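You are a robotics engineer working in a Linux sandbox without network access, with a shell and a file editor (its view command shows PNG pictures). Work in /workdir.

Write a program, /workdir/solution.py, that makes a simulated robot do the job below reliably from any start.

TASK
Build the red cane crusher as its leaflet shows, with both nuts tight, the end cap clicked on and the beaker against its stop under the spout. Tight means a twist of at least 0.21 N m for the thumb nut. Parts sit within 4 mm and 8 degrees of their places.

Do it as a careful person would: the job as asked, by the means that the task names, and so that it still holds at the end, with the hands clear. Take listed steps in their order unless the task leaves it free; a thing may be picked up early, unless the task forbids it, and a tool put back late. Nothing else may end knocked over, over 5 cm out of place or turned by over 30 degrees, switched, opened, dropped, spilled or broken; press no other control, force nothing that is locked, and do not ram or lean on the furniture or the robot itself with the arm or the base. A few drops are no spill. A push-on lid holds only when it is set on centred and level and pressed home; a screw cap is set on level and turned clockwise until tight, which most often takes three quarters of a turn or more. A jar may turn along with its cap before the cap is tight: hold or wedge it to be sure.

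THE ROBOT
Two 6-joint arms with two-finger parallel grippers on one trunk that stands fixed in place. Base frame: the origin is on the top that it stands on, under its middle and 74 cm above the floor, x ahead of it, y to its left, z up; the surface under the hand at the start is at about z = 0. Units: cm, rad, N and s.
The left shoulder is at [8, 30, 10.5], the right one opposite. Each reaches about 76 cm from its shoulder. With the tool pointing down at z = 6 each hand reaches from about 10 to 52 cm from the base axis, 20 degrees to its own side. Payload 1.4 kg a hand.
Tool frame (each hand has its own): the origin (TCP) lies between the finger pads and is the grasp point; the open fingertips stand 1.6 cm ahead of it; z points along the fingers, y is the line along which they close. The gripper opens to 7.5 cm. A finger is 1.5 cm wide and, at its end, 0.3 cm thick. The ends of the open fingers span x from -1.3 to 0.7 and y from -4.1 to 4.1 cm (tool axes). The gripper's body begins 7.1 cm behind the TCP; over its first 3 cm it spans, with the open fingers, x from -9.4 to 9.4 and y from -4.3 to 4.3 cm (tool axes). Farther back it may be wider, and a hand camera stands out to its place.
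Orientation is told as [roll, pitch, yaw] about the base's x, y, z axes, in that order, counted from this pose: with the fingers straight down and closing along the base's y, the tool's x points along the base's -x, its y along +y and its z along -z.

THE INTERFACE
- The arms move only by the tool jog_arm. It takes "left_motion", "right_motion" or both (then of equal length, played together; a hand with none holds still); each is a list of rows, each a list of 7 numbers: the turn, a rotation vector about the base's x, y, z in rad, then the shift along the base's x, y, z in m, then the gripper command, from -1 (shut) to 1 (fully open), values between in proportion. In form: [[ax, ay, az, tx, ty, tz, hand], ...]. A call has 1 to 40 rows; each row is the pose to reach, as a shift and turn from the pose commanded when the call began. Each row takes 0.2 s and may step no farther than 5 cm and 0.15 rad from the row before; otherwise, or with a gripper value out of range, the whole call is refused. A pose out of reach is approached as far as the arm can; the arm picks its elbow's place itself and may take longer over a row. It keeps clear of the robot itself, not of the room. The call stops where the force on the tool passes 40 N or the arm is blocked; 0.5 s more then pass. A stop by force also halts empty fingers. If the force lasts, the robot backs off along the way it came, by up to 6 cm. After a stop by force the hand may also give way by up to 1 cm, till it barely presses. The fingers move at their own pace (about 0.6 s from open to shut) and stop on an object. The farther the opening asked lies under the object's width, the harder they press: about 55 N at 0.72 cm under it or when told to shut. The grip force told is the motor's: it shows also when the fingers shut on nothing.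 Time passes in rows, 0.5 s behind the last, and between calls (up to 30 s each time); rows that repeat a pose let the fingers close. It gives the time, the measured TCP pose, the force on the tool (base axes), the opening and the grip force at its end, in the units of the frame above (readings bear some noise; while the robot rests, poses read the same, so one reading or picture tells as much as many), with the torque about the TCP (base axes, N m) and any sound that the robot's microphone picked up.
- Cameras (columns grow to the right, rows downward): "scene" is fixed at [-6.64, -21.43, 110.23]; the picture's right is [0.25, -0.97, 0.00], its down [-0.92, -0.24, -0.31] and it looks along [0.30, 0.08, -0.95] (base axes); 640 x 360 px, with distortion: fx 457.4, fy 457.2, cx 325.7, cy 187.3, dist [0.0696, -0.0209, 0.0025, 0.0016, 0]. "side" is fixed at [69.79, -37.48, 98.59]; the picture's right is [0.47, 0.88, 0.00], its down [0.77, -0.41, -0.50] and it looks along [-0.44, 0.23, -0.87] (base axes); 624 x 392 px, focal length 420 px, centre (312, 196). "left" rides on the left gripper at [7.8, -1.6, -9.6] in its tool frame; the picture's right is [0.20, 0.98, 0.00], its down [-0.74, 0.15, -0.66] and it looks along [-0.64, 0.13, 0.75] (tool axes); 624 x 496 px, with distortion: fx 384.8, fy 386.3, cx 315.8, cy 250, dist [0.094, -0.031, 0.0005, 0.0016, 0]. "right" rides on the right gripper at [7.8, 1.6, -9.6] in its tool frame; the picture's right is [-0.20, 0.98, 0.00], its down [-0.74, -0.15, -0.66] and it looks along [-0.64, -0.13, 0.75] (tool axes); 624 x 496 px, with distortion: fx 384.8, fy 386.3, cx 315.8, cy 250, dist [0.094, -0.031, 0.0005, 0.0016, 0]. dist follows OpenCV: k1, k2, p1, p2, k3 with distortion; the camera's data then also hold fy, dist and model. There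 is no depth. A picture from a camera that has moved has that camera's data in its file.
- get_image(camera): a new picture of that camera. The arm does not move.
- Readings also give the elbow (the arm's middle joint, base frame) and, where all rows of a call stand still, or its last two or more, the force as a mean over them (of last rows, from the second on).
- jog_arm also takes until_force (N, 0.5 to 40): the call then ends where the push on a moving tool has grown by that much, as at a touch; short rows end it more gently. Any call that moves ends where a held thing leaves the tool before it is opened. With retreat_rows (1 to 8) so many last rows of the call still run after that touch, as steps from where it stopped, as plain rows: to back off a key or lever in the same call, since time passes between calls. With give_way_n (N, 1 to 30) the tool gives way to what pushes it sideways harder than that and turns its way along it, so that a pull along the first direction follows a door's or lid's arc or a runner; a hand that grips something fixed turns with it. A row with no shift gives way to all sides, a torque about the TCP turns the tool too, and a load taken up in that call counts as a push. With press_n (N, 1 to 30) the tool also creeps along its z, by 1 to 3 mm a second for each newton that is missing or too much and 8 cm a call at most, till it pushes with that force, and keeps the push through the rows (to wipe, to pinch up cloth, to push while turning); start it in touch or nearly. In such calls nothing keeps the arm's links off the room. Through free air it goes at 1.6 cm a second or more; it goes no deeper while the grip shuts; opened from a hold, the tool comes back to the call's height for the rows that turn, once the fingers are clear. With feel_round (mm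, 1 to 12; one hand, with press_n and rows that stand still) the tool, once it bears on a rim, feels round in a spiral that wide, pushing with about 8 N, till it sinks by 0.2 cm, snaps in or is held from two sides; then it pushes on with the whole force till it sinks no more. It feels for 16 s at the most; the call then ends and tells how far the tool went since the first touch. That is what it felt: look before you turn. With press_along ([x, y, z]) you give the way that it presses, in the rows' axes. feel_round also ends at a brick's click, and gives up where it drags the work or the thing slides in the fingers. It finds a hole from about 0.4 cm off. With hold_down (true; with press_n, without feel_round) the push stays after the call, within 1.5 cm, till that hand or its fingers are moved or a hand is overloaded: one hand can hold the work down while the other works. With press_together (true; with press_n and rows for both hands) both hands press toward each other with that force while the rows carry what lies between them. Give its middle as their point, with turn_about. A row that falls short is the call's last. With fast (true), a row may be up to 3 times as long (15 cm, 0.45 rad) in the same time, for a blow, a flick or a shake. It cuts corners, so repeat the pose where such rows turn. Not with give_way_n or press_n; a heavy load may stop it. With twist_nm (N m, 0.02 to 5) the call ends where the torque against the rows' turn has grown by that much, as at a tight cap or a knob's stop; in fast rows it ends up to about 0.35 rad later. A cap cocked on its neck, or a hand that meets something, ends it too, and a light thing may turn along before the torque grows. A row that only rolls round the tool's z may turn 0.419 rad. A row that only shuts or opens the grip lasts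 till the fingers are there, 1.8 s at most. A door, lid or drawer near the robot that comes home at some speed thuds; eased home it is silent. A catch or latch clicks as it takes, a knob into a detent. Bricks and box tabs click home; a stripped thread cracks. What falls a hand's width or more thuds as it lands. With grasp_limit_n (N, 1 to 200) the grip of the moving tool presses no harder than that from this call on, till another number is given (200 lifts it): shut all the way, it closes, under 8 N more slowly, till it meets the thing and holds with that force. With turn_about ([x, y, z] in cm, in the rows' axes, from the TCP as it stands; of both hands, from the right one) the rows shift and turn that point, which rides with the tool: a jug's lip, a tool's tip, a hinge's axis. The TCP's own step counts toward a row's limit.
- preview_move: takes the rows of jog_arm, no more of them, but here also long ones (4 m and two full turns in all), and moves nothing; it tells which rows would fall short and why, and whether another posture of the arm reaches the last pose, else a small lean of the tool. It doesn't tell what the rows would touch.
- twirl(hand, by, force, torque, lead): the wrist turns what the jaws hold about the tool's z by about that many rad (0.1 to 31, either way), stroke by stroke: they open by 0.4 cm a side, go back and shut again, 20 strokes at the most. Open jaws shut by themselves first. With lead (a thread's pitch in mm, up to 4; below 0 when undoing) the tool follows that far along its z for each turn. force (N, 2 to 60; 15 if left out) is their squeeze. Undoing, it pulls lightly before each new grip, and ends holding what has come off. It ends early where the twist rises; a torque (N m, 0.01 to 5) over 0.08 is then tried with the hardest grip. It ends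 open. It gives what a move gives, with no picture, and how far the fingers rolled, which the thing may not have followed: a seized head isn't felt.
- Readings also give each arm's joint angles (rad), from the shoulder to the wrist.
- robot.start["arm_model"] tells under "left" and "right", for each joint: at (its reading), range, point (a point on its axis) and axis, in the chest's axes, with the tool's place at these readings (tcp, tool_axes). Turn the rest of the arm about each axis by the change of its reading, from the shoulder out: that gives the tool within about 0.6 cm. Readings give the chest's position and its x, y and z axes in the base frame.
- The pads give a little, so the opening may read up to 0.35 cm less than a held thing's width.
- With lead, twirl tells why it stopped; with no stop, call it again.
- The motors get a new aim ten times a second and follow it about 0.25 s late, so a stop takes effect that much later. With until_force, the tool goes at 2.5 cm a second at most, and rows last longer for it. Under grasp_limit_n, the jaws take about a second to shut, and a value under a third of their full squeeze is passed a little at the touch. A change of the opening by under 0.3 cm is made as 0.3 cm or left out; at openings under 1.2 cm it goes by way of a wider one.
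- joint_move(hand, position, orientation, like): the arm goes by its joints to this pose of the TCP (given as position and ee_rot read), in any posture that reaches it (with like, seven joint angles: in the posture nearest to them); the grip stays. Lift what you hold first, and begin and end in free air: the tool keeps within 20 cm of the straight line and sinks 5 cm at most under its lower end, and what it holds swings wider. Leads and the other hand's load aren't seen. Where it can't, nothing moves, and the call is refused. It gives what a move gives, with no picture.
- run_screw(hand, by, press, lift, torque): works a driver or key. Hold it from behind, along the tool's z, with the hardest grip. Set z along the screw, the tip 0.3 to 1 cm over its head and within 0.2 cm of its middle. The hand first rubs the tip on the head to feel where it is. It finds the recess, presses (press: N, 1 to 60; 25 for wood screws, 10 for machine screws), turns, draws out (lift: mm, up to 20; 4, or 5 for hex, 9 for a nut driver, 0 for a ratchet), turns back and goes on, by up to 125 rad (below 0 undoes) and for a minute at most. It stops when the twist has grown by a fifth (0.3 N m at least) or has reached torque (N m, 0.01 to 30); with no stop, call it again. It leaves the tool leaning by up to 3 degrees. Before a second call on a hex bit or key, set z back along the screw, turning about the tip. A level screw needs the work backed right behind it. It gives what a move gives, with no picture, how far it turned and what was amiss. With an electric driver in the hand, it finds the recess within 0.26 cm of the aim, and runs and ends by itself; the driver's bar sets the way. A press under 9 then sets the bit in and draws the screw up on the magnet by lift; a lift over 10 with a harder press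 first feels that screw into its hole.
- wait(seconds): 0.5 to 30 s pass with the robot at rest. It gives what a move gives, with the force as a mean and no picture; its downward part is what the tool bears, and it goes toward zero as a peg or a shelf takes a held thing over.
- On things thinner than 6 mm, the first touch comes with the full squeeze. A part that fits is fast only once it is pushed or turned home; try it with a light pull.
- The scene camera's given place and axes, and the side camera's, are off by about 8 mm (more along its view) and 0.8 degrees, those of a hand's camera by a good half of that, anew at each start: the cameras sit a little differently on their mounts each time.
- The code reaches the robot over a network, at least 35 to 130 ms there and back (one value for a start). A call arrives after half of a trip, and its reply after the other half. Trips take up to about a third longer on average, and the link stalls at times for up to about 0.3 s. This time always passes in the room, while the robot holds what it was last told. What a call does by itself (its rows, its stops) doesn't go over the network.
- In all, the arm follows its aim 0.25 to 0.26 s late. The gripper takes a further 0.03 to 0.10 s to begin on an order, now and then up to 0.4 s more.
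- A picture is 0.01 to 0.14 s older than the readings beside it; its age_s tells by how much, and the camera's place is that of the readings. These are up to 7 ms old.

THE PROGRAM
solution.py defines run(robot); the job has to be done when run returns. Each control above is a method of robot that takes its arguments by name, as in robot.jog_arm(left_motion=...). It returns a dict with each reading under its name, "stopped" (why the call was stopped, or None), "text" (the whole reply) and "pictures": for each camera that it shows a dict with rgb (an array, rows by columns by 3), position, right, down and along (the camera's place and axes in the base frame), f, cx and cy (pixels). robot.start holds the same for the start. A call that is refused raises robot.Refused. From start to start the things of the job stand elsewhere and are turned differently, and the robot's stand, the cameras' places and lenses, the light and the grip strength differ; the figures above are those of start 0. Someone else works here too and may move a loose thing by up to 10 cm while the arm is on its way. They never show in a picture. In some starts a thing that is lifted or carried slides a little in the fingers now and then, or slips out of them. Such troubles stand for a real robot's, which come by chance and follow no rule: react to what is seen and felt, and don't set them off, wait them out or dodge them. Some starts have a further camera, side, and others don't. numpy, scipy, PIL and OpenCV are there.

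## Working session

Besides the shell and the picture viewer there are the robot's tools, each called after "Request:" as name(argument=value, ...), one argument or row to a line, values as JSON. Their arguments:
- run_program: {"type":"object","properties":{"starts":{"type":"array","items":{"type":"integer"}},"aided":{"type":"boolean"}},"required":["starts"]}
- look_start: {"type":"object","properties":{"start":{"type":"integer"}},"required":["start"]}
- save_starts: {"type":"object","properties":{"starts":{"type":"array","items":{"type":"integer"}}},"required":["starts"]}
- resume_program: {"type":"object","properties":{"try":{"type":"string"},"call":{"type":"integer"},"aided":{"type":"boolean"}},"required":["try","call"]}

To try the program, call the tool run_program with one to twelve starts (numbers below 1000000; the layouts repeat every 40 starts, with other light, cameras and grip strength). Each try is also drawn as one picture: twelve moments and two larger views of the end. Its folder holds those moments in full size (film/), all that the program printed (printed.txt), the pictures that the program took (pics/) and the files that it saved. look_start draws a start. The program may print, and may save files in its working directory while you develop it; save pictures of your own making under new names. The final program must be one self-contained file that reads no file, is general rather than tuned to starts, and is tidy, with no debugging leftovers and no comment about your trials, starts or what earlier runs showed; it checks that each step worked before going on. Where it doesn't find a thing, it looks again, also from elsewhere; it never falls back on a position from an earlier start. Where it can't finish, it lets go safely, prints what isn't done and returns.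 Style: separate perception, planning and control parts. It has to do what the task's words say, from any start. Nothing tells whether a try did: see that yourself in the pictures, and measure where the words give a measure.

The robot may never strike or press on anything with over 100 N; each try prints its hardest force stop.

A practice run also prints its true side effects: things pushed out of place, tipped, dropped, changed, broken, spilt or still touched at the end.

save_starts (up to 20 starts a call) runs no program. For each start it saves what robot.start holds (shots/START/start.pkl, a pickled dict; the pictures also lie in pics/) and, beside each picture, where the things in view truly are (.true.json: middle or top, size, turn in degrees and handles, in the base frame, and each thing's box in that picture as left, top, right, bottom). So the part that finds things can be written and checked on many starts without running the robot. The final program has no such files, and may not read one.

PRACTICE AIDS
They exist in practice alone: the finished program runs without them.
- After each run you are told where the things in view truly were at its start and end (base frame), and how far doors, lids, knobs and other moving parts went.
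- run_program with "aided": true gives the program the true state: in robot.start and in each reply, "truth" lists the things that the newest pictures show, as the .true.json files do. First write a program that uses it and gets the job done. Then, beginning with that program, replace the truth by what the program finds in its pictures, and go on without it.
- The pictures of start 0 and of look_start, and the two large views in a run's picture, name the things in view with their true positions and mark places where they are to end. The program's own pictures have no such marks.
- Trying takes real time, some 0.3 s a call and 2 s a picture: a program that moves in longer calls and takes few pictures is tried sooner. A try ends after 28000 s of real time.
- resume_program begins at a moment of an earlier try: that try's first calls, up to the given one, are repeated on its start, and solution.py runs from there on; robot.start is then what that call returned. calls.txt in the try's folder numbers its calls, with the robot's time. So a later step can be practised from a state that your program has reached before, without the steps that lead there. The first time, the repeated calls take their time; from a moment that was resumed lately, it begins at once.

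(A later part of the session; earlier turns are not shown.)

```bash
cd /workdir && cat src/f_find.py
```

```text
# ======================================================================================================================
# Perception: finding things on the table
# ======================================================================================================================

TINTS = ("red", "brass", "grey", "black", "odd", "pale", "busy")


def ramp(values, low, high):
    return np.clip((values - low) / (high - low), 0, 1)


def disc(radius):
    return cv2.getStructuringElement(cv2.MORPH_ELLIPSE, (2 * int(round(radius)) + 1,) * 2)


class Chart:
    """A grid over a part of the table."""

    def __init__(self, low, high, pitch):
        self.low, self.pitch = np.array(low, float), pitch
        axes = [np.arange(a, b, pitch) for a, b in zip(low, high)]
        self.places = lattice(*axes).reshape(len(axes[0]), -1, 2)

    def points(self, z):
        return np.dstack([self.places, np.full(self.places.shape[:2], z)])

    def read(self, values, points):
        cells = (np.reshape(points, (-1, np.shape(points)[-1]))[:, :2] - self.low) / self.pitch
        return ndimage.map_coordinates(values, cells.T, order=1, mode="nearest").reshape(np.shape(points)[:-1])

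    def peaks(self, values, least, apart):
        """Places and values of the peaks, the highest first."""
        top = (values >= cv2.dilate(values, disc(apart / self.pitch))) & (values > least)
        order = np.argsort(-values[top])
        return list(zip(self.places[top][order], values[top][order]))


def wood_hues(pictures):
    """For each hand, the warmth and the reddishness of the table's wood in its pictures."""
    points, found = Chart((10, -50), (44, 60), 1.5).points(0.5).reshape(-1, 3), {}
    for picture in pictures:
        pixels = picture.project(points[picture.shows(points)])[0]
        if len(pixels):
            found.setdefault(picture.hand, []).append(sample(picture.hues(), pixels[None])[0, :, :2])
    return {hand: np.median(np.concatenate(hues), 0) for hand, hues in found.items()}


def tints_of(picture, wood):
    """How much (0 to 255) each pixel has of each of the tints, and last whether it is clear of the robot."""
    if picture.tints is None:
        warmth, red, light = np.moveaxis(picture.hues() - np.float32([*wood[picture.hand], 0]), -1, 0)
        small = np.clip(cv2.resize(light, None, fx=0.25, fy=0.25) * 45, 0, 255).astype(np.uint8)
        shade = cv2.resize(cv2.medianBlur(small, 31), tuple(picture.size)) / np.float32(45) - light
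        busy = cv2.blur(np.abs(light - cv2.blur(light, (9, 9))), (15, 15))
        tints = [ramp(red, 0.17, 0.32), ramp(-red, 0.07, 0.22), ramp(-warmth, 0.17, 0.33),
                 ramp(shade, 0.1, 0.45) * ramp(-warmth, 0.05, 0.22), ramp(np.hypot(warmth, 1.5 * red), 0.18, 0.3),
                 ramp(-warmth, -0.12, 0.18), ramp(busy, 0.03, 0.07), np.ones_like(red)]
        picture.tints = (np.dstack(tints) * picture.clear_of_robot()[..., None]).astype(np.uint8)
    return picture.tints


def cover(part, pictures, wood):
    """How much more of its tint the pictures show within a part's silhouette than round it, and the weight that the
    silhouette has as an edge."""
    channels, sums = [TINTS.index(tint) for tint in part.kind.tints[:2]] + [-1], np.zeros((2, 2))
    for picture in pictures:
        mask = np.zeros(picture.size[::-1], np.uint8)
        for corners in part.kind.hulls:
            pixels = picture.project(carry(part.frame.world(), corners))[0]
            cv2.fillConvexPoly(mask, cv2.convexHull(np.round(pixels).astype(np.int32)), 1)
        x, y, wide, high = cv2.boundingRect(mask)
        window = slice(max(0, y - 8), y + high + 8), slice(max(0, x - 8), x + wide + 8)
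        tints, mask = tints_of(picture, wood)[window][..., channels].astype(float), mask[window]
        for total, zone in zip(sums, (mask, cv2.dilate(mask, disc(7)) - cv2.dilate(mask, disc(2)))):
            total += np.sum(tints[..., :-1].max(-1) * zone), np.sum(tints[..., -1] * zone)
    return np.subtract(*(sums[:, 0] / (sums[:, 1] + 1))), sums[1, 1] / 255 / 25


def overview(pictures, wood, chart, levels, screens=()):
    """The mean tints that the pictures show at the chart's points on each level, and how well these are seen."""
    points = np.array([chart.points(z) for z in levels])
    sums = np.zeros(points.shape[:-1] + (len(TINTS) + 1,), np.float32)
    for picture in pictures:
        rays = points - picture.eye()
        near = dot(unit(rays), picture.frame.world()[:3, 2]) > 0.65
        pixels, rays = picture.project(points[near])[0], rays[near]
        weights = np.all((pixels > 2) & (pixels < picture.size - 3), -1) * np.minimum(1, 34 / norm(rays)) ** 2.5
        weights *= ramp(-unit(rays)[:, 2], 0.2, 0.6)
        weights[weights > 0] *= unhidden(points[near][weights > 0], picture.eye(), screens)
        columns, rows = np.clip(np.round(pixels).astype(int), 0, picture.size - 1).T
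        sums[near] += tints_of(picture, wood)[rows, columns] * (weights[:, None] / 255)
    return dict(zip(TINTS, np.moveaxis(sums[..., :-1] / (sums[..., -1:] + 0.03), -1, 0))), sums[..., -1]


def find_rectangle(chart, values, half, angles, xs, ys, band=2.0):
    """The best fit, and its pose, of a rectangle whose values are higher than those round it, with its middle within
    the given spans."""
    count = int((np.hypot(*half) + band) / chart.pitch)
    offsets, best = lattice(*[np.arange(-count, count + 1) * chart.pitch] * 2), (-1.0, None)
    allowed = np.all((chart.places > (xs[0], ys[0])) & (chart.places < (xs[1], ys[1])), -1)
    for angle in angles:
        beyond = (np.abs(offsets @ rot_about(Z, angle)[:2, :2]) - half).max(1).reshape(2 * count + 1, -1)
        inside, rim = (beyond < 0) & (beyond > -2 * band), (beyond > 0) & (beyond < band)
        kernel = (inside / inside.sum() - rim / rim.sum()).astype(np.float32)
        fit = cv2.filter2D(values, -1, kernel, borderType=cv2.BORDER_REPLICATE)[allowed]
        if fit.max() > best[0]:
            best = fit.max(), pose((*chart.places[allowed][fit.argmax()], 0)) @ spin(angle)
    return best


def find_tray(pictures):
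    """The pose of the base's red tray on the table, roughly and but for half a turn."""
    chart = Chart((6, -36), (52, 46), 0.5)
    tints, seen = overview(pictures, wood_hues(pictures), chart, [8.3])
    redness = (tints["red"][0] - 0.3) * ramp(seen[0], 0, 0.3)
    fit, at = find_rectangle(chart, redness, (10.5, 4.5), np.arange(0, 180, 3) * DEG, (10, 46), (-32, 42), 2.5)
    if fit < 0.15:
        raise Trouble("the crusher's base is not to be seen")
    return at


def find_base(pictures):
    """The base's pose, as far as roughly calibrated pictures tell it."""
    tray = find_tray(pictures)

    def turned(angle):
        return Frame(tray @ spin(angle) @ pose((0, -3.2, 0)), doubt(DEG, 1.0))

    def fit(frame):
        found = [Outline(picture, BASE.shape, frame).scores(20) for picture in best]
        return sum(scores.max() for scores, _ in found) / (1 + sum(weight for _, weight in found))

    best = sorted(pictures, key=lambda picture: -Outline(picture, BASE.shape, turned(0)).share)[:6]
    angle = max(np.add.outer((0, 180), np.arange(-8, 9, 2)).ravel() * DEG, key=lambda a: fit(turned(a)))
    frame = max((turned(angle + more * DEG) for more in (-1, 0, 1)), key=fit)
    if fit(frame) < 0.25:
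        raise Trouble("the crusher's base is not to be seen")
    return frame.at


@dataclass(eq=False)
class Part:
    kind: Kind
    frame: Frame
    seat: Seat = None

    def solids(self):
        return [solid.moved(self.frame.world()) for solid in self.kind.shape.rough]

    def screens(self):
        """Its solids that surely hide what lies behind them."""
        at = self.frame.world()
        return [solid.moved(at) for solid in self.kind.shape.fine if solid.half.max() > 0.5 and solid.half.min() > 0.2]

    def middle(self):
        return carry(self.frame.world(), self.kind.shape.middle)


@dataclass(eq=False)
class Scene:
    """What stands on the table. `boards` and `stands` hold shapes with their frames."""
    base: Part
    wood: dict
    boards: list = field(default_factory=list)
    stands: list = field(default_factory=list)
    clutter: list = field(default_factory=list)
    parts: list = field(default_factory=list)

    def fixtures(self):
        return self.clutter + [s.moved(frame.at) for shape, frame in self.boards + self.stands for s in shape.rough]

    def solids(self, without=()):
        return self.fixtures() + [s for part in [self.base] + self.parts if part not in without for s in part.solids()]

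    def screens(self, without=()):
        """The solids that surely hide what lies behind them."""
        return ([s.moved(frame.at) for shape, frame in self.stands for s in shape.rough[:1] + shape.rough[2:]]
                + [s for part in [self.base] + self.parts if part not in without for s in part.screens()])

    def fitted(self, seat):
        return next((part for part in self.parts if part.seat is seat), None)

    def missing(self):
        return [kind for kind, count in COUNTS.items() if sum(part.kind is kind for part in self.parts) < count]

    def levels(self, point, within):
        """The heights of the surfaces near a point."""
        tops = [s.moved(frame.at) for shape, frame in self.boards for s in shape.rough if not s.round]
        tops += self.base.solids()[:1]
        tops += [shape.rough[1].moved(frame.at) for shape, frame in self.stands]
        gaps = [(top.distance(np.array([*point[:2], top.at[2, 3] + top.half[2] - 0.1])),
                 (np.abs(carry(inverse(top.at), point)[:2]) - top.half[:2]).max(), top.at[2, 3] + top.half[2])
                for top in tops]
        covered = any(inside < -within for _, inside, _ in gaps)
        return [z for gap, _, z in gaps if gap < within] + [0.0] * (not covered)


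def grounded(scene, kind, at):
    """A part's pose, set on the level under it if it nearly stands there."""
    if abs(at[2, 2]) > np.cos(4.5 * DEG):
        at = turn_about(carry(at, kind.shape.middle), rot_onto(at[:3, 2], np.sign(at[2, 2]) * Z)) @ at
    corners = carry(at, kind.corners)
    lowest = corners[corners[:, 2] < corners[:, 2].min() + 0.05].mean(0)
    gap = min((corners[:, 2].min() - level for level in scene.levels(lowest, 6.0 if kind is PLATE else 1.5)), key=abs)
    return shifted(at, -gap * Z) if abs(gap) < 0.5 else at


def best_views(pictures, point, size, count, screens):
    """The pictures that show a place best."""
    probes = point + size * np.r_[np.eye(3)[:2], -np.eye(3)[:2], [0 * Z]]

    def merit(picture):
        seen = picture.shows(probes)
        seen[seen] = unhidden(probes[seen], picture.eye(), screens)
        return seen.mean() ** 2 / norm(picture.eye() - point) * min(1.0, 0.3 + unit(picture.eye() - point)[2])

    merits = {picture: merit(picture) for picture in pictures if picture.faces(point, size)}
    return [picture for picture in sorted(merits, key=merits.get, reverse=True) if merits[picture] > 0.003][:count]


def refine(shape, at, pictures, screens, cov, reaches=(3, 2.5, 2)):
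    """A shape's frame settled on pictures whose cameras stay as they are, with the weight of its edges and their agreement."""
    frame, covs = Frame(at, cov), [picture.frame.cov for picture in pictures]
    for picture in pictures:
        picture.frame.cov = None
    for part in (reaches[:2], reaches[2:]):
        outlines = [Outline(picture, shape, frame, screens) for picture in pictures]
        settle(outlines, {frame: at}, part, keep=False)
    for picture, kept in zip(pictures, covs):
        picture.frame.cov = kept
    fit, weight = agreement(outlines)
    return weight, fit, frame


def find_fixtures(scene, pictures):
    """Adds the two boards, the three leaflet stands and other large things to the scene."""
    y = scene.base.frame.at[1, 3]
    chart, screens = Chart((-6, y - 85), (72, y + 95), 0.5), scene.screens()
    tints, seen = overview(pictures, scene.wood, chart, [0.0, BOARD_TOP], screens)

    def placed(shape, starts, span):
        views = best_views(pictures, carry(starts[0], shape.middle), 12, 10, ())
        shifts = lattice(*[np.arange(-half, half + 0.1, 0.15) for half in span], [0])
        at = max((seek(shape, start @ spin(turn), views[:6], shifts, screens) for start in starts
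                  for turn in np.arange(-3, 3.1) * DEG), key=lambda found: found[0])[1]
        at = max((seek(shape, at @ spin(turn), views, shifts[norm(shifts) < 1], screens)
                  for turn in np.arange(-1, 1.1, 0.5) * DEG), key=lambda found: found[0])[1]
        return refine(shape, at, views, screens, doubt([1e-4, 1e-4, 0.03], [1, 1, 0.01]), (3, 3, 3, 2.5, 2))[1:]

    pale = np.minimum(tints["pale"][1], 0.6) * (1 - tints["red"][1]) + 0.5 * tints["red"][1]
    for side, shape in BOARDS.items():
        ys = sorted((y + 20 * side, y + 44 * side))
        at = find_rectangle(chart, pale, (14, 14), np.arange(-21, 22, 1.5) * DEG, (16, 38), ys)[1]
        fit, frame = placed(shape, [at], (1, 1))
        if fit > 0.3:
            scene.boards.append((shape, frame))
    odd, grey = (cv2.morphologyEx(tints[tint][0], cv2.MORPH_OPEN, disc(1.5 / chart.pitch)) for tint in ("odd", "grey"))
    wall = np.maximum.accumulate(grey * (chart.places[..., 0] > 42), 0)
    for turn, middle, inner in ((0, y + 9, y + 9), (np.pi, y + 56, y + 48), (np.pi, y - 38, y - 32)):
        at = find_rectangle(chart, wall, (4, 11), np.arange(-12, 13) * DEG, (46, 60), (inner - 1, inner + 1), 1.5)[1]
        at = at @ pose((-4, middle - inner, 0))
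        starts = [at @ pose((17.2 if turn else 0, along, 0)) @ spin(turn) for along in (0, -4, 4)]
        fit, frame = placed(STAND, starts, (1.5, 2.2))
        scene.stands.append((STAND, frame))
        if fit < 0.3:
            scene.clutter.append(block((-0.5, 18), (-27, 27), (0, 27)).moved(at))
    known = scene.solids() + TRUNK
    far = (np.abs(chart.places[..., 1] - y) > 50) & (seen[0] > 0.1)
    far &= np.min([solid.distance(chart.points(0.1)) for solid in known], 0) > 2
    large = cv2.morphologyEx(np.uint8((odd > 0.6) & far & (chart.places[..., 0] < 44)), cv2.MORPH_OPEN, disc(8))
    for outline in cv2.findContours(large, cv2.RETR_EXTERNAL, cv2.CHAIN_APPROX_SIMPLE)[0]:
        centre, size, angle = cv2.minAreaRect(np.float32(outline[:, 0, ::-1] * chart.pitch + chart.low))
        at = pose((*centre, 0)) @ spin(angle * DEG)
        scene.clutter += [Solid(at, np.r_[np.array(size) / 2 + rim, top], False) for rim, top in ((0, 9), (3, 1.5))]


def guesses(kind, spot, levels, upright):
    """Poses in which a kind may lie at a spot, each with the shifts over which to seek it."""
    for tilt in kind.rests:
        flat = tilt % 180 == 0
        if upright == (flat and kind.fold != 1):
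            axes = rot_about(X, tilt * DEG)
            extent = norm(((kind.corners - kind.shape.middle) @ axes.T)[:, :2]).max()
            span = 0.9 if extent < 1.8 else 1.5 if extent < 3.9 else 4.5
            steps = np.arange(-span, span + 0.01, 0.12 if span < 1 else 0.16)
            shifts = lattice(steps, steps, np.array(levels) - levels[0])
            count = 1 if upright else int(9 * extent ** 0.85 * (1 if flat else min(1, abs(tilt) / 60)))
            for angle, own in lattice(np.arange(count) * 2 * np.pi / count, np.arange(3 if kind.fold > 1 else 1)):
                turned = rot_about(Z, angle) @ axes @ rot_about(Z, own * 10 * DEG)
                yield tilt, kind.resting(turned, spot, levels[0]), shifts


def polish(shape, at, pictures, screens):
    """A better pose near a rough one, sought by turning the shape about one axis after the other."""
    shifts = lattice(*[np.arange(-0.6, 0.61, 0.15)] * 3)
    for axis, turns in ((Z, (-0.5, 0, 0.5)), (unit(np.cross(Z, at[:3, 2] + 0.01 * X)), (-2, -1, 0, 1, 2))):
        turned = [turn_about(carry(at, shape.middle), rot(axis * turn * 0.7 / shape.size)) @ at for turn in turns]
        at = max((seek(shape, each, pictures, shifts, screens) for each in turned), key=lambda found: found[0])[1]
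    return at


def identify(scene, pictures, spot, kinds, upright, without=()):
    """The best match of the kinds, upright or else, with what lies at a spot: (evidence, agreement, part)."""
    screens, found = [s for s in scene.screens(without) if s.distance(spot) < 22], [(-np.inf, 0.0, None)]
    views = best_views(pictures, spot, 2.0, 7, screens)
    tried = [(*seek(kind.shape, at, views[:4 if kind.shape.size < 3 else 2], shifts, screens), kind, tilt) for kind in kinds if len(views) > 1
             for tilt, at, shifts in guesses(kind, spot, scene.levels(spot, 2.5), upright)]
    chosen = []
    for _, at, kind, tilt in sorted(tried, key=lambda entry: -entry[0]):
        if len(chosen) < (3 if upright else 6) and chosen.count((kind, tilt)) < 2:
            chosen.append((kind, tilt))
            if not upright:
                at = polish(kind.shape, at, views[:4], screens)
            cov = doubt(3 * DEG, [0.4, 0.4, 0.1]) if upright else doubt(6 * DEG, 0.4)
            weight, fit, frame = refine(kind.shape, at, views, screens, cov, (3, 3, 2.5, 2))
            tinted, rim = cover(Part(kind, frame), views, scene.wood)
            found.append(((fit - 0.5) * weight + 0.4 * tinted * min(rim, weight),
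                          fit + 0.4 * tinted * weight / (weight + 20), Part(kind, frame)))
    return max(found, key=lambda entry: entry[0])


def spots_in(scene, pictures, low, high):
    """Places that have a part's tint, the clearest first, as (tint, point); and the places that are seen badly."""
    chart, levels, spots = Chart(low, high, 0.4), (0.9, 2.3, 3.6, 6.0, 8.6), []
    tints, seen = overview(pictures, scene.wood, chart, levels, scene.screens(scene.parts))
    solids = [s for s in scene.solids(scene.parts) + TRUNK if s.at[2, 3] + s.half[2] > 2.3]
    walls = [(inverse(frame.at), abs(yaw_of(frame.at)) < 1) for _, frame in scene.stands]

    def open_at(points, under):
        free = np.min([solid.distance(points) for solid in solids], 0) > 0.6
        for wall, facing in walls:
            local = carry(wall, points)
            free &= (np.abs(local[..., 1]) > 27) | (local[..., 0] < 0 if facing else local[..., 0] > 18 - under)
        return free

    for tint, picked, least, blur, apart in (("brass", (0, 1), 0.15, 0.5, 1.6), ("black", (0, 1, 3), 0.2, 0.7, 1.6),
                                             ("red", (1,), 0.7, 2.0, 6), ("grey", (1, 2, 3, 4), 0.3, 0.9, 2.5),
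                                             ("busy", (2,), 0.4, 1.0, 2.5)):
        maps = np.array([cv2.GaussianBlur(tints[tint][k] * ramp(seen[k], 0, 0.8), (0, 0), blur / chart.pitch)
                         for k in picked])
        for place, value in chart.peaks(maps.max(0), least, apart):
            point = np.r_[place, levels[picked[np.argmax([chart.read(values, place) for values in maps])]]]
            if open_at(point, 0 if tint == "grey" else 11):
                if tint == "red":
                    zone = [(middle - 8, middle + 8) for middle in place]
                    point[:2] = find_rectangle(chart, maps[0], (10, 3), np.arange(0, 180, 10) * DEG, *zone)[1][:2, 3]
                spots.append((value * (0.4 if tint == "busy" else 1), tint, point))
    dim = chart.points(2.3)[::5, ::5][seen[1, ::5, ::5] < 1.0]
    return [spot[1:] for spot in sorted(spots, key=lambda spot: -spot[0])], dim[open_at(dim, 6)]


def find_parts(scene, pictures, low, high, sure):
    """Adds to the scene the missing parts that lie within an area and agree with the pictures as well as `sure`.
    Returns the spots that may hold the others, and the places that are seen badly."""
    spots, dim = spots_in(scene, pictures, low, high)

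    def kinds_at(tint, spot):
        if any(solid.distance(spot) < 0.9 for part in scene.parts for solid in part.solids()):
            return []
        return [kind for kind in scene.missing() if tint in kind.tints]

    def accept(evidence, fit, part, least):
        if (part and part.kind in scene.missing() and evidence > 15 and fit > least
                and all(solid.distance(part.middle()) > 0.5 for other in scene.parts for solid in other.solids())):
            scene.parts.append(part)
            log("ok", part.kind.name, part.middle(), round(evidence), round(fit, 2), round(np.arccos(part.frame.at[2, 2]) / DEG))

    matches, patience = [], iter([1] * 16)
    for upright in (True, False):
        for tint, spot in spots:
            if kinds_at(tint, spot) and (upright or spot[2] < 5 and next(patience, 0)):
                matches.append(identify(scene, pictures, spot, kinds_at(tint, spot), upright))
                e, f, p = matches[-1]
                if p and not upright: log(tint, spot, p.kind.name, round(e), round(f, 2))
                accept(*matches[-1], 0.75)
    for match in sorted(matches, key=lambda entry: -entry[0]):
        accept(*match, sure)
    return [spot for tint, spot in spots if kinds_at(tint, spot)], dim
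```

```bash
cd /workdir && cat src/h_path.py src/h_plan.py
```

```text
# ======================================================================================================================
# Planning
# ======================================================================================================================

class Space:
    """What one arm, with the balls that ride on its tool, has to keep clear of."""

    def __init__(self, arm, riding, solids, other_arm=(np.full((1, 3), 999.0), np.ones(1)), floor=0.0):
        self.arm, self.riding, self.other_arm, self.floor = arm, riding, other_arm, floor
        solids = list(solids) + TRUNK
        self.at, self.half = np.array([s.at for s in solids]), np.array([s.half for s in solids])
        self.round = np.array([s.round for s in solids])
        self.is_trunk = np.arange(len(solids)) >= len(solids) - len(TRUNK)
        cells = np.unique(np.floor(riding[:, :3] / 7 + 0.5), axis=0, return_inverse=True)[1].ravel()
        ends = len(riding) + np.cumsum([0] + [len(LINK_BALLS[link]) for link in (3, 2, 1)])
        self.groups = [np.flatnonzero(cells == k) for k in range(cells.max() + 1)]
        self.groups += [np.arange(a, b) for a, b in zip(ends, ends[1:])]

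    def _distances(self, points, which):
        p = np.abs((points - self.at[which, None, :3, 3]) @ self.at[which, :3, :3])
        is_round = self.round[which, None]
        d = np.stack([np.where(is_round, np.hypot(p[..., 0], p[..., 1]), p[..., 0]),
                      np.where(is_round, -99, p[..., 1]), p[..., 2]], -1) - self.half[which, None]
        return norm(np.maximum(d, 0)) + np.minimum(d.max(-1), 0)

    def clearance(self, q, enough=4.0, slope=0.0):
        """The least gap in each posture, told up to `enough`. The robot's own parts count as larger than they are.
        With a slope, gaps count the less the farther from the fingertips they lie."""
        q = np.atleast_2d(q)
        gap = np.full(len(q), -9.0)
        valid = self.arm.room(q) > 0
        if valid.any():
            gap[valid] = np.concatenate([self._gaps(part, enough, slope)
                                         for part in np.array_split(q[valid], valid.sum() // 300 + 1)])
        return gap

    def _gaps(self, q, enough, slope):
        points, radii = self.arm.balls(q, self.riding)
        far = np.r_[norm(self.riding[:, :3]), np.full(len(radii) - len(self.riding), 30.0)]
        radii = radii + slope * np.maximum(far - 2.5, 0)
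        wrist, upper = self.groups[-3], self.groups[-1]
        hand = np.arange(wrist[-1] + 1)
        gap = np.minimum(enough, (points[:, hand, 2] - radii[hand]).min(1) - self.floor)
        for group in self.groups:
            middles = points[:, group].mean(1)
            reach = (norm(points[0, group] - middles[0]) + radii[group]).max()
            pad = 1.2 * (self.is_trunk & self.round)
            near = self._distances(middles, slice(None)) - pad[:, None] < reach + gap
            which, posture = np.nonzero(near & ~(self.is_trunk & (group is upper))[:, None])
            found = self._distances(points[posture[:, None], group], which) - radii[group]
            np.minimum.at(gap, posture, found.min(1) - pad[which])
        large = np.flatnonzero(radii > 0.6)
        for mine, (others, sizes), pad in ((large[large <= wrist[-1]], (points[:, upper], radii[upper]), 1.0),
                                           (large, self.other_arm, 2.8)):
            apart = (dot(points[:, mine], points[:, mine])[..., None] + dot(others, others)[..., None, :]
                     - 2 * points[:, mine] @ np.swapaxes(others, -1, -2))
            gap = np.minimum(gap, (np.sqrt(np.maximum(apart, 0)) - radii[mine, None] - sizes).min((1, 2)) - pad)
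        ahead = dot(points[:, wrist].mean(1) - self.arm.foot()[:3, 3], heading(-self.arm.side * q[:, 0]))
        return np.where(ahead > 11.5, gap, -9.0)

    def line_is_free(self, a, b, margin):
        sweep = np.abs(b - a) @ [50, 45, 40, 24, 17, 13]
        share = np.linspace(0, 1, int(sweep / 2.5) + 2)[:, None]
        return all(self.clearance(a + (b - a) * part, margin + 0.1).min() >= margin
                   for part in (share[len(share) // 8::4], share) if len(part))

    def way_out(self, q, wanted, rng):
        """Postures that lead from a tight place to one with a `wanted` gap, in short moves that come no nearer."""
        way, gap = [q], self.clearance(q)[0]
        while gap < wanted and len(way) < 5:
            tool = self.arm.tool(way[-1])
            plain = unit([Z, Z - tool[:3, 2], -tool[:3, 2]])
            shifts = unit(np.r_[plain, plain, plain[rng.integers(3, size=54)] + rng.normal(0, 0.7, (54, 3))])
            shifts *= np.r_[[2.0] * 3, [4.5] * 3, rng.uniform(1, 5, 54)][:, None]
            turns = rng.normal(0, 0.07, (60, 3)) * (np.arange(60) >= 25)[:, None]
            ends = self.arm.joints_for(nudged(tool, np.c_[turns, shifts]))
            ends = ends[self.arm.room(ends) > 0.02]
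            along = way[-1] + (ends - way[-1]) * np.array([0.1, 0.3, 0.5, 0.75, 1])[:, None, None]
            gaps = self.clearance(along.reshape(-1, 6), wanted + 0.3).reshape(5, -1)
            merit = gaps.mean(0) + gaps[-1] - travel_between(ends, way[-1])
            usable = np.flatnonzero((gaps.min(0) > gap - 0.03) & (gaps[-1] > gap + 0.1))
            if not len(usable):
                break
            best = usable[merit[usable].argmax()]
            way, gap = way + [ends[best]], gaps[-1, best]
        return way

    def path(self, start, goal, rng):
        """Postures from start to goal between which the joints may go straight."""
        ends = self.clearance(np.array([start, goal])).min()
        for margin in (2.2, 1.3, 0.6):
            least = min(margin, ends - 0.1)
            if least < margin and margin > 1.5 and ends > 1.4:
                continue
            if self.line_is_free(start, goal, least):
                return [start, goal]
            way = self._grow(start, goal, least, rng)
            if way:
                return self._shorten(way, least, rng)
        raise Trouble(f"no free way for the {self.arm.hand} arm")

    def _grow(self, start, goal, margin, rng):
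        weights = np.array([2.0, 2.0, 1.7, 1.0, 0.7, 0.4])
        trees = [([start], [-1]), ([goal], [-1])]
        for _ in range(12):
            samples = start + (goal - start) * rng.uniform(-0.1, 1.1, (40, 1)) + rng.normal(0, 0.3, (40, 6))
            samples[:, 1:4] -= rng.uniform(0, 1, (40, 1)) * [0.3, 0.45, 0.0]
            for sample in samples[self.clearance(samples) > margin + 0.5][:14]:
                joined = []
                for nodes, parents in trees:
                    for k in np.argsort(norm((np.array(nodes) - sample) * weights))[:2]:
                        if self.line_is_free(nodes[k], sample, margin):
                            nodes.append(sample)
                            parents.append(k)
                            joined.append(len(nodes) - 1)
                            break
                if len(joined) == 2:
                    halves = [[], []]
                    for half, (nodes, parents), k in zip(halves, trees, joined):
                        while k >= 0:
                            half.append(nodes[k])
                            k = parents[k]
                    return halves[0][::-1] + halves[1][1:]
        return None

    def _shorten(self, way, margin, rng):
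        k = 1
        while k < len(way) - 1:
            if self.line_is_free(way[k - 1], way[k + 1], margin):
                del way[k]
                continue
            middle = (way[k - 1] + way[k + 1]) / 2
            for share in (0.6, 0.3):
                tried = way[k] + share * (middle - way[k])
                if all(self.line_is_free(tried, way[k + d], margin) for d in (-1, 1)):
                    way[k] = tried
                    break
            k += 1
        return way


def travel_between(a, b):
    return norm((a - b) * [2.0, 2.0, 1.7, 1.0, 0.7, 0.5])


def view_postures(space, points, distances, rng, count):
    """Free postures, drawn at random, in which the arm's camera looks at one of the points past the fingers."""
    arm, many = space.arm, 60 * count
    turns = rng.uniform([-np.pi, -1.5, -0.5], [np.pi, 0.8, 0.5], (many, 3))
    axes = rot_about(Z, turns[:, 0]) @ rot_about(Y, turns[:, 1]) @ rot_about(X, turns[:, 2]) @ TOOL_DOWN
    rays = unit(rng.uniform([-0.2, -0.36, 1], [0.2, -0.1, 1], (many, 3))) @ arm.mount()[:3, :3].T
    sights = rays * rng.uniform(*distances, (many, 1)) + arm.mount()[:3, 3]
    q = arm.joints_for(pose(points[rng.integers(len(points), size=many)] - (axes @ sights[..., None])[..., 0], axes))
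    q = q[arm.room(q) > 0.07][:6 * count]
    return q[space.clearance(q) > 2.3][:count]


def imagined(space, lens, posture, other_arm):
    """The picture, but for its pixels, that an arm's camera would take in a posture."""
    arm = space.arm
    balls = tuple(np.concatenate(both) for both in zip(arm.balls(posture, space.riding), other_arm))
    return Picture(lens, arm.hand, posture, Frame(arm.tool(posture) @ arm.mount(), None), balls)


def plan_views(space, lens, points, count, distances, rng, screens=(), earlier=(), start=None, tries=60):
    """Postures from which the arm's camera sees the points well, each from another side than the views before it,
    in the order in which to take them. `earlier` are pictures that were taken already."""
    q = view_postures(space, points, distances, rng, tries)

    def sighting(picture):
        rays = picture.eye() - points
        seen = picture.shows(points, 25, 0.4)
        seen[seen] = unhidden(points[seen], picture.eye(), screens)
        steep = np.clip(unit(rays)[:, 2] / 0.6, 0.15, 1)
        return seen * steep * np.minimum(1, 1.3 * distances[0] / norm(rays)) ** 1.5, unit(rays)

    if not len(q):
        return []
    quality, rays = (np.array(column) for column in zip(*[sighting(imagined(space, lens, posture, space.other_arm))
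                                                         for posture in q]))
    known, chosen = np.zeros_like(quality), []
    taken = [sighting(picture) for picture in earlier]
    for _ in range(count):
        for good, ray in taken:
            known += good * (0.7 + 3 * np.exp((dot(rays, ray) - 1) / 0.08))
        merit = (quality / (1 + known) ** 1.5).mean(1)
        if start is not None:
            merit = merit / (1 + 0.12 * travel_between(q, chosen[-1] if chosen else start))
        if merit.max() <= 0:
            break
        chosen.append(q[merit.argmax()])
        taken = [(quality[merit.argmax()], rays[merit.argmax()])]
    return chosen


def in_short_order(start, postures):
    ordered, left = [start], list(postures)
    while left:
        ordered.append(left.pop(int(np.argmin(travel_between(np.array(left), ordered[-1])))))
    return ordered[1:]


LEANS = np.arange(-180, 180, 7.5) * DEG
SLOPE = 0.04
LEG_EFFORT = 3.0
MOST_STRAIN = 0.07


@functools.cache
def holds_for(kind, grip):
    """The tool's poses in a part's frame for a grip, by lean and by turn about its axis, and which of them keep the
    rest of the hand off the part."""
    down = np.c_[np.sin(LEANS), 0 * LEANS, np.cos(LEANS)]
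    contact = np.tile([np.interp(grip.depth, (0, 1), (-0.3, 0.15)), 0, grip.depth], (len(LEANS), 1))
    if grip.past:
        ahead = down * np.sign(down[:, 2:]) * (np.abs(down[:, 2:]) > 0.2)
        farthest = (([[0.75, 0, FINGER_TIP], [-0.35, 0, FINGER_TIP]] - contact[0]) @ ahead.T).max(0)
        contact += ahead * (farthest - np.where(down[:, 2] > 0, *grip.past))[:, None]
    leaning = pose(axes=rot_about(Y, -LEANS) @ TOOL_DOWN) @ pose(-contact)
    holds = pose(grip.point) @ spin(np.arange(grip.turns) * 2 * np.pi / grip.turns) @ leaning[:, None]
    balls = np.r_[hand_balls("left", grip.width + 0.1), hand_balls("right", grip.width + 0.1)]
    points = carry(holds if kind.fold == 1 else holds[:, :1], balls[:, :3])
    gaps = np.min([solid.distance(points) for solid in kind.shape.rough], 0) - balls[:, 3]
    return holds, np.broadcast_to((gaps > np.where(balls[:, 2] < -6.6, 0.2, 0.0)).all(-1), holds.shape[:2])


def levelled(kind, at):
    """A round part's pose, turned about its axis so that its y is level."""
    return at if kind.fold == 1 else at @ spin(np.arctan2(at[2, 1], at[2, 0]))


def posture_efforts(space, tools, shifts):
    """How awkward it is to take tool poses, each at all the shifts; infinite where it cannot be done."""
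    q = np.array([space.arm.joints_for(shifted(tools, shift)) for shift in shifts])
    room = space.arm.room(q).min(0)
    gaps = np.where(room > 0.04, 1.5, -9.0)
    for postures in q:
        gaps[gaps > 0] = np.minimum(gaps[gaps > 0], space.clearance(postures[gaps > 0], 1.5, SLOPE))
    stretch = norm((tools[:, :3, 3] - space.arm.foot()[:3, 3])[:, :2]) / 60
    blind = ramp(tools[:, 2, :3] @ space.arm.mount()[:3, 2], -0.45, 0.0)
    efforts = (0.08 / np.maximum(room, 0.01) + 0.7 * np.exp(-gaps / 0.4) + 0.6 * (1 + tools[:, 2, 2]) + 0.5 * stretch ** 2
               + 1.5 * blind)
    return np.where(gaps > 0, efforts, np.inf)


def way_in(scene, seat):
    """The shifts from a seat at which its part is let go, is half way, and waits before the first gate."""
    out = scene.base.frame.at[:3, :3] @ seat.out
    return np.outer((seat.drop, (seat.drop + seat.gates[0]) / 2, seat.gates[0] + 0.8), out)


@dataclass
class Leg:
    """One move of a part by one hand: into its seat, or onto the table, where `rest` holds the poses in which it
    is let go and in which it then lies."""
    hand: str
    grip: Grip
    hold: np.ndarray
    rest: tuple = None


class Handling:
    """Plans how a part gets to its seat: by which hand and grip, and where it is set down and gripped anew."""

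    def __init__(self, arms, scene, part):
        self.scene, self.part, self.kind = scene, part, part.kind
        self.solids = scene.solids([part])
        self.spaces = {(hand, grip): Space(arms[hand], hand_balls(hand, min(grip.width + 0.7, FULL_OPENING)), self.solids)
                       for hand in HANDS for grip in self.kind.grips}

    def strains(self, at):
        """For each hand and grip, the torque (N m) with which the part's weight turns it in each hold."""
        levers = {grip: np.cross(carry(at, self.kind.centre) - carry(at, grip.point), Z) for grip in self.kind.grips}
        return {(hand, grip): 0.098 * self.kind.mass * np.abs((at @ holds_for(self.kind, grip)[0])[..., :3, 1] @ levers[grip])
                for hand, grip in self.spaces}

    def efforts(self, at, shifts):
        """For each hand and grip, the effort of each hold on the part in a pose, and when shifted from there."""
        found, strains = {}, self.strains(at)
        for (hand, grip), space in self.spaces.items():
            holds, possible = holds_for(self.kind, grip)
            tools = at @ holds
            ends = carry(tools, [[9, 0, -10.7], [-9.4, 0, -7]])[..., 2]
            possible = possible & (ends.min(-1) > 1) & (tools[..., 2, 2] < 0.2) & (np.abs(tools[..., 2, 1]) < 0.5)
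            found[hand, grip] = np.where(possible, grip.effort / 2 + 15 * strains[hand, grip], np.inf)
            found[hand, grip][possible] += posture_efforts(space, tools[possible], shifts)
        return found

    def _merged(self, efforts):
        """Efforts in one row; a round part's holds that differ only by their turn count as one."""
        return np.concatenate([each.ravel() if self.kind.fold == 1 else each.min(1) for each in efforts.values()])

    def first_leg(self, seat):
        start = levelled(self.kind, self.part.frame.world())
        taking = self.efforts(start, (0 * Z, 2.5 * Z))
        direct = self._merged(self.efforts(self.scene.base.frame.at @ pose(seat.place), way_in(self.scene, seat)))
        take = self._merged(taking)
        if np.isinf(take).all() or np.isinf(direct).all():
            raise Trouble(f"no hand can take the {self.kind.name} " + ("there" if np.isinf(direct).all() else "up"))
        onward = direct + np.where(self._merged(self.strains(start)) > MOST_STRAIN, np.inf, 0)
        rests, via = [None], np.zeros(len(onward), int)
        if (take + onward).min() > take.min() + direct.min() + LEG_EFFORT + 1.5:
            rests, puts, takes = zip((None, onward + np.inf, onward + np.inf), *self._rests())
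            puts, takes, later = np.array(puts), np.array(takes), direct
            for _ in range(3):
                by_rest = puts + (takes + later).min(1, keepdims=True) + LEG_EFFORT
                later = np.minimum(later, by_rest.min(0))
            via = np.where(by_rest.min(0) < onward, by_rest.argmin(0), 0)
            onward = np.minimum(onward, by_rest.min(0))
        best = int(np.argmin(take + onward))
        if np.isinf(take[best] + onward[best]):
            raise Trouble(f"no way to bring the {self.kind.name} to its seat")
        log("plan", self.kind.name, round(take[best], 1), round(onward[best], 1))
        rest = rests[via[best]]
        for (hand, grip), efforts in taking.items():
            if best < (efforts.size if self.kind.fold == 1 else len(efforts)):
                index = np.unravel_index(best, efforts.shape) if self.kind.fold == 1 else (best, efforts[best].argmin())
                return Leg(hand, grip, inverse(self.part.frame.world()) @ start @ holds_for(self.kind, grip)[0][index], rest)
            best -= efforts.size if self.kind.fold == 1 else len(efforts)

    def _rests(self):
        """Poses in which the part may be let go on the table, with the efforts to do that and to take it up again."""
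        tall = standing(self.solids + TRUNK)
        for spot in free_spots(self.scene, tall, self.kind.shape.size if self.kind.fold == 1 else 2.5):
            for angle, (tilt, then) in itertools.product(np.arange(8) * np.pi / 4, self.kind.puts):
                if tilt or not angle or self.kind.fold == 1:
                    let_go, lying = (self.kind.resting(rot_about(Z, angle) @ rot_about(Y, t * DEG), spot, spot[2] + 0.05)
                                     for t in (tilt, then))
                    if min(solid.distance(carry(let_go, self.kind.corners)).min() for solid in tall) < 1.5:
                        continue
                    put = self._merged(self.efforts(let_go, [0.1 * Z]))
                    take = put if tilt == then else self._merged(self.efforts(lying, [0.1 * Z]))
                    take = np.where(self._merged(self.strains(lying)) > MOST_STRAIN, np.inf, take)
                    yield (let_go, lying), put + 0.3 + 0.5 * (tilt != then) + 0.3 * (then != 0), take + 0.3


def standing(solids):
    """The solids that stand out above the boards."""
    return [solid for solid in solids if solid.at[2, 3] + solid.half @ np.abs(solid.at[2, :3]) > 1.5]


def free_spots(scene, tall, size, count=5):
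    """Level places of a size on the table with room for a hand round them, well apart from each other."""
    y = scene.base.frame.at[1, 3]
    points = Chart((12, y - 50), (46, y + 52), 2.0).points(0.0).reshape(-1, 3)
    room = np.min([solid.distance(points + z * Z) for solid in tall for z in (1.5, 7)], 0)
    near = np.array([norm(points[:, :2] - (6, 30 * side)) for side in (1, -1)])
    merit = np.minimum(room, 11) - 0.25 * np.abs(near - 36).min(0) - 0.1 * np.maximum(near.max(0) - 50, 0)
    spots = []
    for k in np.argsort(-merit):
        if len(spots) < count and room[k] > 3.5 and all(norm(points[k, :2] - spot[:2]) > 11 for spot in spots):
            levels = scene.levels(points[k], size + 0.7)
            if len(levels) == 1:
                spots.append(np.r_[points[k, :2], levels])
    return spots


def follows(kind, before, after, point):
    """The motion of a part from one pose to another, a round one's turn about its axis left out."""
    if kind.fold == 1:
        return after @ inverse(before)
    start = carry(before, point)
    return shifted(turn_about(start, rot_onto(before[:3, 2], after[:3, 2])), carry(after, point) - start)


def side_view(space, lens, worker, points, eye, screens, present, rng):
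    """A posture from which an arm's camera sees points well, across the line of sight from another eye; or None."""
    middle = points.mean(0)
    q = np.r_[[present], view_postures(space, middle[None], (14, 42), rng, 150)]
    merits = []
    for posture in q:
        picture = imagined(space, lens, posture, worker)
        near = points + 1.2 * unit(picture.eye() - points)
        seen = picture.shows(near, 50, 0.1)
        seen[seen] = unhidden(near[seen], picture.eye(), screens)
        ray = picture.eye() - middle
        across = norm(np.cross(unit(ray), unit(eye - middle))) * ramp(unit(ray)[2], -0.1, 0.3)
        merits.append(seen.mean() ** 2 * (0.2 + across) / max(norm(ray), 18))
    merits[0] *= 1.4 * (space.clearance(present)[0] > 1.5)
    log("side view", np.max(merits) * 18, int(np.argmax(merits)))
    return q[np.argmax(merits)] if max(merits) > 0.002 else None


def longest_stroke(space, at):
    """The tool's poses, in clockwise order, of the longest turn that an arm can give a nut; and its effort."""
    holds, possible = holds_for(NUT, NUT.grips[0])
    turns, best = spin(-np.arange(48) * np.pi / 24), (np.inf, None)
    for hold in holds[possible[:, 0] & (np.abs(LEANS) < 1.1), 0]:
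        tools = at @ turns @ hold
        efforts = np.tile(posture_efforts(space, tools, [0 * Z, 0.4 * Z]), 2)
        for count in range(3, 18):
            sums = np.convolve(efforts, np.ones(count), "valid")[:48] / count + 25 / count
            if sums.min() < best[0]:
                best = sums.min(), tools[(sums.argmin() + np.arange(count)) % 48]
    return best


def best_pose(arm, solids, in_tool, opening, poses, shifts):
    """The one of a held part's poses that the arm takes with the least effort, also when shifted from there."""
    space = Space(arm, hand_balls(arm.hand, min(opening + 0.6, FULL_OPENING)), solids)
    for short in (0.0, 0.15, 0.3):
        efforts = posture_efforts(space, poses @ inverse(in_tool), [shifts[0] + short * unit(shifts[-1]), *shifts[1:]])
        if np.isfinite(efforts).any():
            return poses[efforts.argmin()]
    raise Trouble(f"the {arm.hand} hand cannot bring the part there as it holds it")
```

```bash
cd /workdir && cat src/i_drive.py src/j_hands.py
```

```text
# ======================================================================================================================
# Control: moving the arms
# ======================================================================================================================

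class Driver:
    """Moves the arms, keeps their readings and takes their pictures. Postures are true joints unless called read."""
    STIFFNESS = np.array([250.0, 250.0, 250.0, 10.0, 10.0, 10.0])
    LAG = np.array([0.05, 0.1, 0.1, 0.28, 0.25, 0.3]) * DEG

    def __init__(self, robot):
        self.robot, self.readings = robot, dict(robot.start)
        self.lenses = {hand: robot.start["pictures"][hand] for hand in HANDS}
        self.arms, self.drawn = ({hand: Arm(hand) for hand in HANDS} for _ in range(2))
        self.aim = {hand: self.read(hand) for hand in HANDS}
        self.lead = {hand: np.zeros(6) for hand in HANDS}
        self.push = {hand: np.zeros(3) for hand in HANDS}
        self.asked = dict.fromkeys(HANDS, FULL_OPENING)
        self.load = dict.fromkeys(HANDS, 0.0)
        self.wish = {hand: self.joints(hand) for hand in HANDS}

    def read(self, hand):
        axes = Rotation.from_euler("xyz", self.readings[f"{hand}_ee_rot"]).as_matrix() @ TOOL_DOWN
        return self.drawn[hand].joints_for(pose(self.readings[f"{hand}_position"], axes))

    def joints(self, hand):
        return self.arms[hand].true_joints(self.read(hand), self.load[hand])

    def give(self, hand, q):
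        """By how much the load and the push keep the joints from their aims."""
        arm = self.arms[hand]
        pushing = self.push[hand] @ arm.jacobian(q, arm.tool(q)[..., :3, 3])[..., 3:, :] / 100
        return (arm.torques(q, self.load[hand]) - arm.torques(q) - pushing) / self.STIFFNESS

    def relax(self, hand):
        """Aims the arm where it is, so that it neither bears nor presses on anything."""
        q = self.joints(hand)
        self.load[hand], self.push[hand] = 0.0, np.zeros(3)
        self.play(hand, [q] * 2)

    def tool(self, hand):
        return self.arms[hand].tool(self.joints(hand))

    def opening(self, hand):
        return self.readings[f"{hand}_opening"]

    def balls(self, hand):
        return self.arms[hand].balls(self.joints(hand), hand_balls(hand, self.opening(hand)))

    def picture(self, hand):
        shot = self.robot.get_image(camera=hand)["pictures"][hand]
        frame = Frame(self.tool(hand) @ self.arms[hand].mount(), doubt(0.2 * DEG, 0.08))
        balls = tuple(np.concatenate(both) for both in zip(*[self.balls(h) for h in HANDS]))
        return Picture(shot, hand, self.read(hand), frame, balls)

    def play(self, hand, postures, openings=None, **options):
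        """Aims at one posture after the other, 0.2 s each. Returns why the arm stopped early, or None."""
        postures = np.array(postures)
        aims = self.arms[hand].read_joints(postures, self.load[hand]) - self.give(hand, postures)
        for aim, step in zip(aims, np.diff(postures, axis=0, prepend=[self.wish[hand]])):
            self.lead[hand] = np.clip(self.lead[hand] + step, -self.LAG, self.LAG)
            aim += self.lead[hand]
        self.wish[hand] = postures[-1]
        openings = np.broadcast_to(self.asked[hand] if openings is None else openings, len(aims))
        steps = step_between(*(self.drawn[hand].tool(q) for q in (np.r_[[self.aim[hand]], aims[:-1]], aims)))
        counts = np.ceil(np.maximum(norm(steps[:, :3]) / 0.135, norm(steps[:, 3:]) / 4.5) + 1e-9).astype(int)
        aims = np.concatenate([np.linspace(a, b, count + 1)[1:]
                               for a, b, count in zip([self.aim[hand], *aims], aims, counts)])
        openings = np.repeat(np.clip(openings, 0, FULL_OPENING), counts)
        for first in range(0, len(aims), 40):
            part = slice(first, first + 40)
            rows = step_between(self.drawn[hand].tool(self.aim[hand]), self.drawn[hand].tool(aims[part]))
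            rows = np.c_[rows[:, :3], rows[:, 3:] / 100, 2 * openings[part] / FULL_OPENING - 1]
            reply = self.robot.jog_arm(**{f"{hand}_motion": rows.tolist()}, **options)
            self.readings = {**self.readings, **reply}
            self.aim[hand], self.asked[hand] = aims[part][-1], openings[part][-1]
            stopped = reply["stopped"] or next((key for key in reply if "as far as" in key or "short" in key), None)
            if stopped:
                self.aim[hand], self.wish[hand] = self.read(hand), self.joints(hand)
                return stopped
        return None

    def fingers(self, hand, opening):
        self.play(hand, [self.wish[hand]] * 3, opening)

    def follow(self, hand, way, speed=20.0, opening=None):
        """Goes along postures in free air at about `speed` cm a second, slowing down at each of them."""
        if len(way) < 2:
            return
        postures = []
        for a, b in zip(way, way[1:]):
            sweep = np.abs(b - a) @ [35, 30, 28, 20, 15, 10]
            count = int(np.ceil(0.62 * sweep / (0.2 * speed))) + 1
            share = np.linspace(0, 1, count + 1)[1:, None]
            postures += list(a + (b - a) * (0.4 * share + 0.6 * share ** 2 * (3 - 2 * share)))
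        stopped = self.play(hand, postures + [way[-1]], opening)
        if stopped:
            raise Trouble(f"the {hand} arm stopped on its way ({stopped})")

    def line(self, hand, goal, start=None, step=0.5):
        """The postures that take the tool straight to a pose."""
        arm = self.arms[hand]
        start = arm.tool(self.wish[hand]) if start is None else start
        whole = step_between(start, goal)
        count = int(max(norm(whole[3:]), 12 * norm(whole[:3])) / step) + 1
        q = arm.joints_for(nudged(start, whole * np.linspace(0, 1, count + 1)[1:, None]))
        if arm.room(q).min() < -0.01:
            raise Trouble(f"the {hand} arm cannot reach along its line")
        return q

    def reach(self, hand, goal, speed=5.0):
        """Takes the tool straight to a pose nearby."""
        stopped = self.play(hand, self.line(hand, goal, step=0.2 * speed))
        if stopped:
            raise Trouble(f"the {hand} arm stopped on its way ({stopped})")

    def lift(self, hand, height, load):
        self.load[hand] = load
        self.reach(hand, shifted(self.tool(hand), height * Z))


PARK = np.array([-1.1, -0.3, 1.25, 1.4, 1.57, 0.0])
FREE = 2.3


class Hands:
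    """Moves the hands among the things on the table, and takes and lets go of parts."""

    def __init__(self, robot):
        self.drive, self.rng = Driver(robot), np.random.default_rng(0)
        self.arms, self.scene, self.held = self.drive.arms, None, {}

    def in_tool(self, hand):
        """The held part's pose in the tool frame."""
        return self.arms[hand].mount() @ self.held[hand].frame.at

    def riding(self, hand, *openings):
        balls = [hand_balls(hand, opening) for opening in openings or [self.drive.opening(hand)]]
        if hand in self.held:
            own = self.held[hand].kind.balls
            balls.append(np.c_[carry(self.in_tool(hand), own[:, :3]), own[:, 3]])
        return np.concatenate(balls)

    def balls(self, hand, q=None):
        return self.arms[hand].balls(self.drive.joints(hand) if q is None else q, self.riding(hand))

    def space(self, hand, *openings, without=()):
        return Space(self.arms[hand], self.riding(hand, *openings), self.scene.solids(without), self.balls(OTHER[hand]))

    def make_room(self, hand, postures):
        """Parks the other arm if it stands near any of the postures."""
        near = Space(self.arms[hand], self.riding(hand), [], self.balls(OTHER[hand]), floor=-99)
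        alone = Space(self.arms[hand], self.riding(hand), [], floor=-99)
        if np.any(near.clearance(postures, 3.0) < alone.clearance(postures, 3.0) - 0.01):
            self.go(OTHER[hand], PARK, tidy=False)

    def go(self, hand, goal, opening=None, tidy=True):
        """Takes an arm to a posture, clear of everything; the fingers change their opening in free air."""
        drive, start = self.drive, self.drive.joints(hand)
        if tidy:
            self.make_room(hand, start + (goal - start) * np.linspace(0.2, 1, 9)[:, None])
        openings = [drive.opening(hand)] + [opening] * (opening is not None)
        space, wide = self.space(hand), self.space(hand, *openings)
        if wide.line_is_free(start, goal, np.clip(wide.clearance([start, goal]).min() - 0.05, 0.8, FREE)):
            drive.follow(hand, [start, goal], opening=opening)
            return
        out = space.way_out(start, 1.0, self.rng)
        out += wide.way_out(out[-1], FREE, self.rng)[1:]
        into = wide.way_out(goal, FREE, self.rng)[::-1]
        try:
            between = wide.path(out[-1], into[0], self.rng)
        except Trouble:
            if not tidy or travel_between(drive.joints(OTHER[hand]), PARK) < 0.1:
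                raise
            self.go(OTHER[hand], PARK, tidy=False)
            between = self.space(hand, *openings).path(out[-1], into[0], self.rng)
        drive.follow(hand, out, 7.0)
        drive.follow(hand, between, 14.0 if drive.load[hand] > 0.1 else 20.0, opening)
        drive.follow(hand, into, 7.0)

    def withdraw(self, hand, gap=1.5):
        self.drive.follow(hand, self.space(hand).way_out(self.drive.joints(hand), gap, self.rng), 7.0)

    def approach(self, hand, part, grip, grasp):
        """The opening, and the step back from a grasp, with which the fingers best get round a part."""
        arm, best = self.arms[hand], (-np.inf,)
        up = unit(Z - grasp[:3, 1] * grasp[2, 1])
        backs = [rot_about(grasp[:3, 1], turn) @ unit(share * up - (1 - share) * grasp[:3, 2]) * length
                 for share, turn in ((0, 0), (0.5, 0), (1, 0), (0, 0.5), (0, -0.5)) for length in (5.0, 3.5, 2.5)]
        steps = np.array([0, 0.15, 0.3, 0.5, 0.75, 1])[:, None, None] * backs
        q = arm.joints_for(shifted(grasp, steps)).reshape(-1, 6)
        for more in (2.0, 1.3, 0.7):
            opening = min(grip.width + more, FULL_OPENING)
            space = Space(arm, hand_balls(hand, opening), self.scene.solids())
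            gaps = space.clearance(q, 1.5, SLOPE).reshape(6, -1)
            merits = 3 * np.minimum(gaps.min(0), 0.6) + np.minimum(gaps, 0.9).mean(0) + gaps[-1] + 0.1 * norm(backs)
            merits += 0.1 * more - 0.01 * np.arange(len(backs))
            if merits.max() > best[0]:
                best = merits.max(), gaps[:, merits.argmax()].min(), opening, backs[merits.argmax()]
        if best[1] < -0.15:
            raise Trouble(f"no room for the fingers round the {part.kind.name}")
        return best[2:]

    def close_on(self, hand, part, grip):
        """Shuts the fingers on a part, which from then on rides with the hand's camera."""
        drive, kind = self.drive, part.kind
        drive.fingers(hand, grip.width - (0.3 if kind is BEAKER else 1.0))
        log("closed", kind.name, round(drive.opening(hand) - grip.width, 2), drive.readings[f"{hand}_grip_force"])
        if not -0.45 < drive.opening(hand) - grip.width < 0.2:
            drive.fingers(hand, min(grip.width + 1.0, FULL_OPENING))
            raise Trouble(f"the fingers did not get the {kind.name}")
        held = inverse(drive.tool(hand)) @ part.frame.world()
        point, axis = carry(held, grip.point), held[:3, 2]
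        held = shifted(turn_about(point, rot_onto(axis, unit(axis * [1, 0, 1]))) @ held, -point[1] * Y)
        mount = self.arms[hand].mount()
        turn = np.kron(np.eye(2), mount[:3, :3])
        cov = doubt(np.array([0.7, 2, 0.7]) * DEG, (0.12, 0.1, 0.12))
        cov[:3, :3] += np.outer(axis, axis) * (4 * DEG) ** 2 * (kind.fold > 0)
        part.frame = Frame(inverse(mount) @ held, turn.T @ cov @ turn, Frame(drive.tool(hand) @ mount, None))
        self.scene.parts.remove(part)
        self.held[hand] = part

    def let_go(self, hand, more=0.7):
        """Opens the fingers a little; the part stays where it is."""
        part, at = self.held[hand], self.drive.tool(hand) @ self.in_tool(hand)
        self.drive.relax(hand)
        self.drive.fingers(hand, min(self.drive.opening(hand) + 0.1 + more, FULL_OPENING))
        del self.held[hand]
        part.frame = Frame(at, doubt(3 * DEG, 0.2))
        self.scene.parts.append(part)
        return part
```

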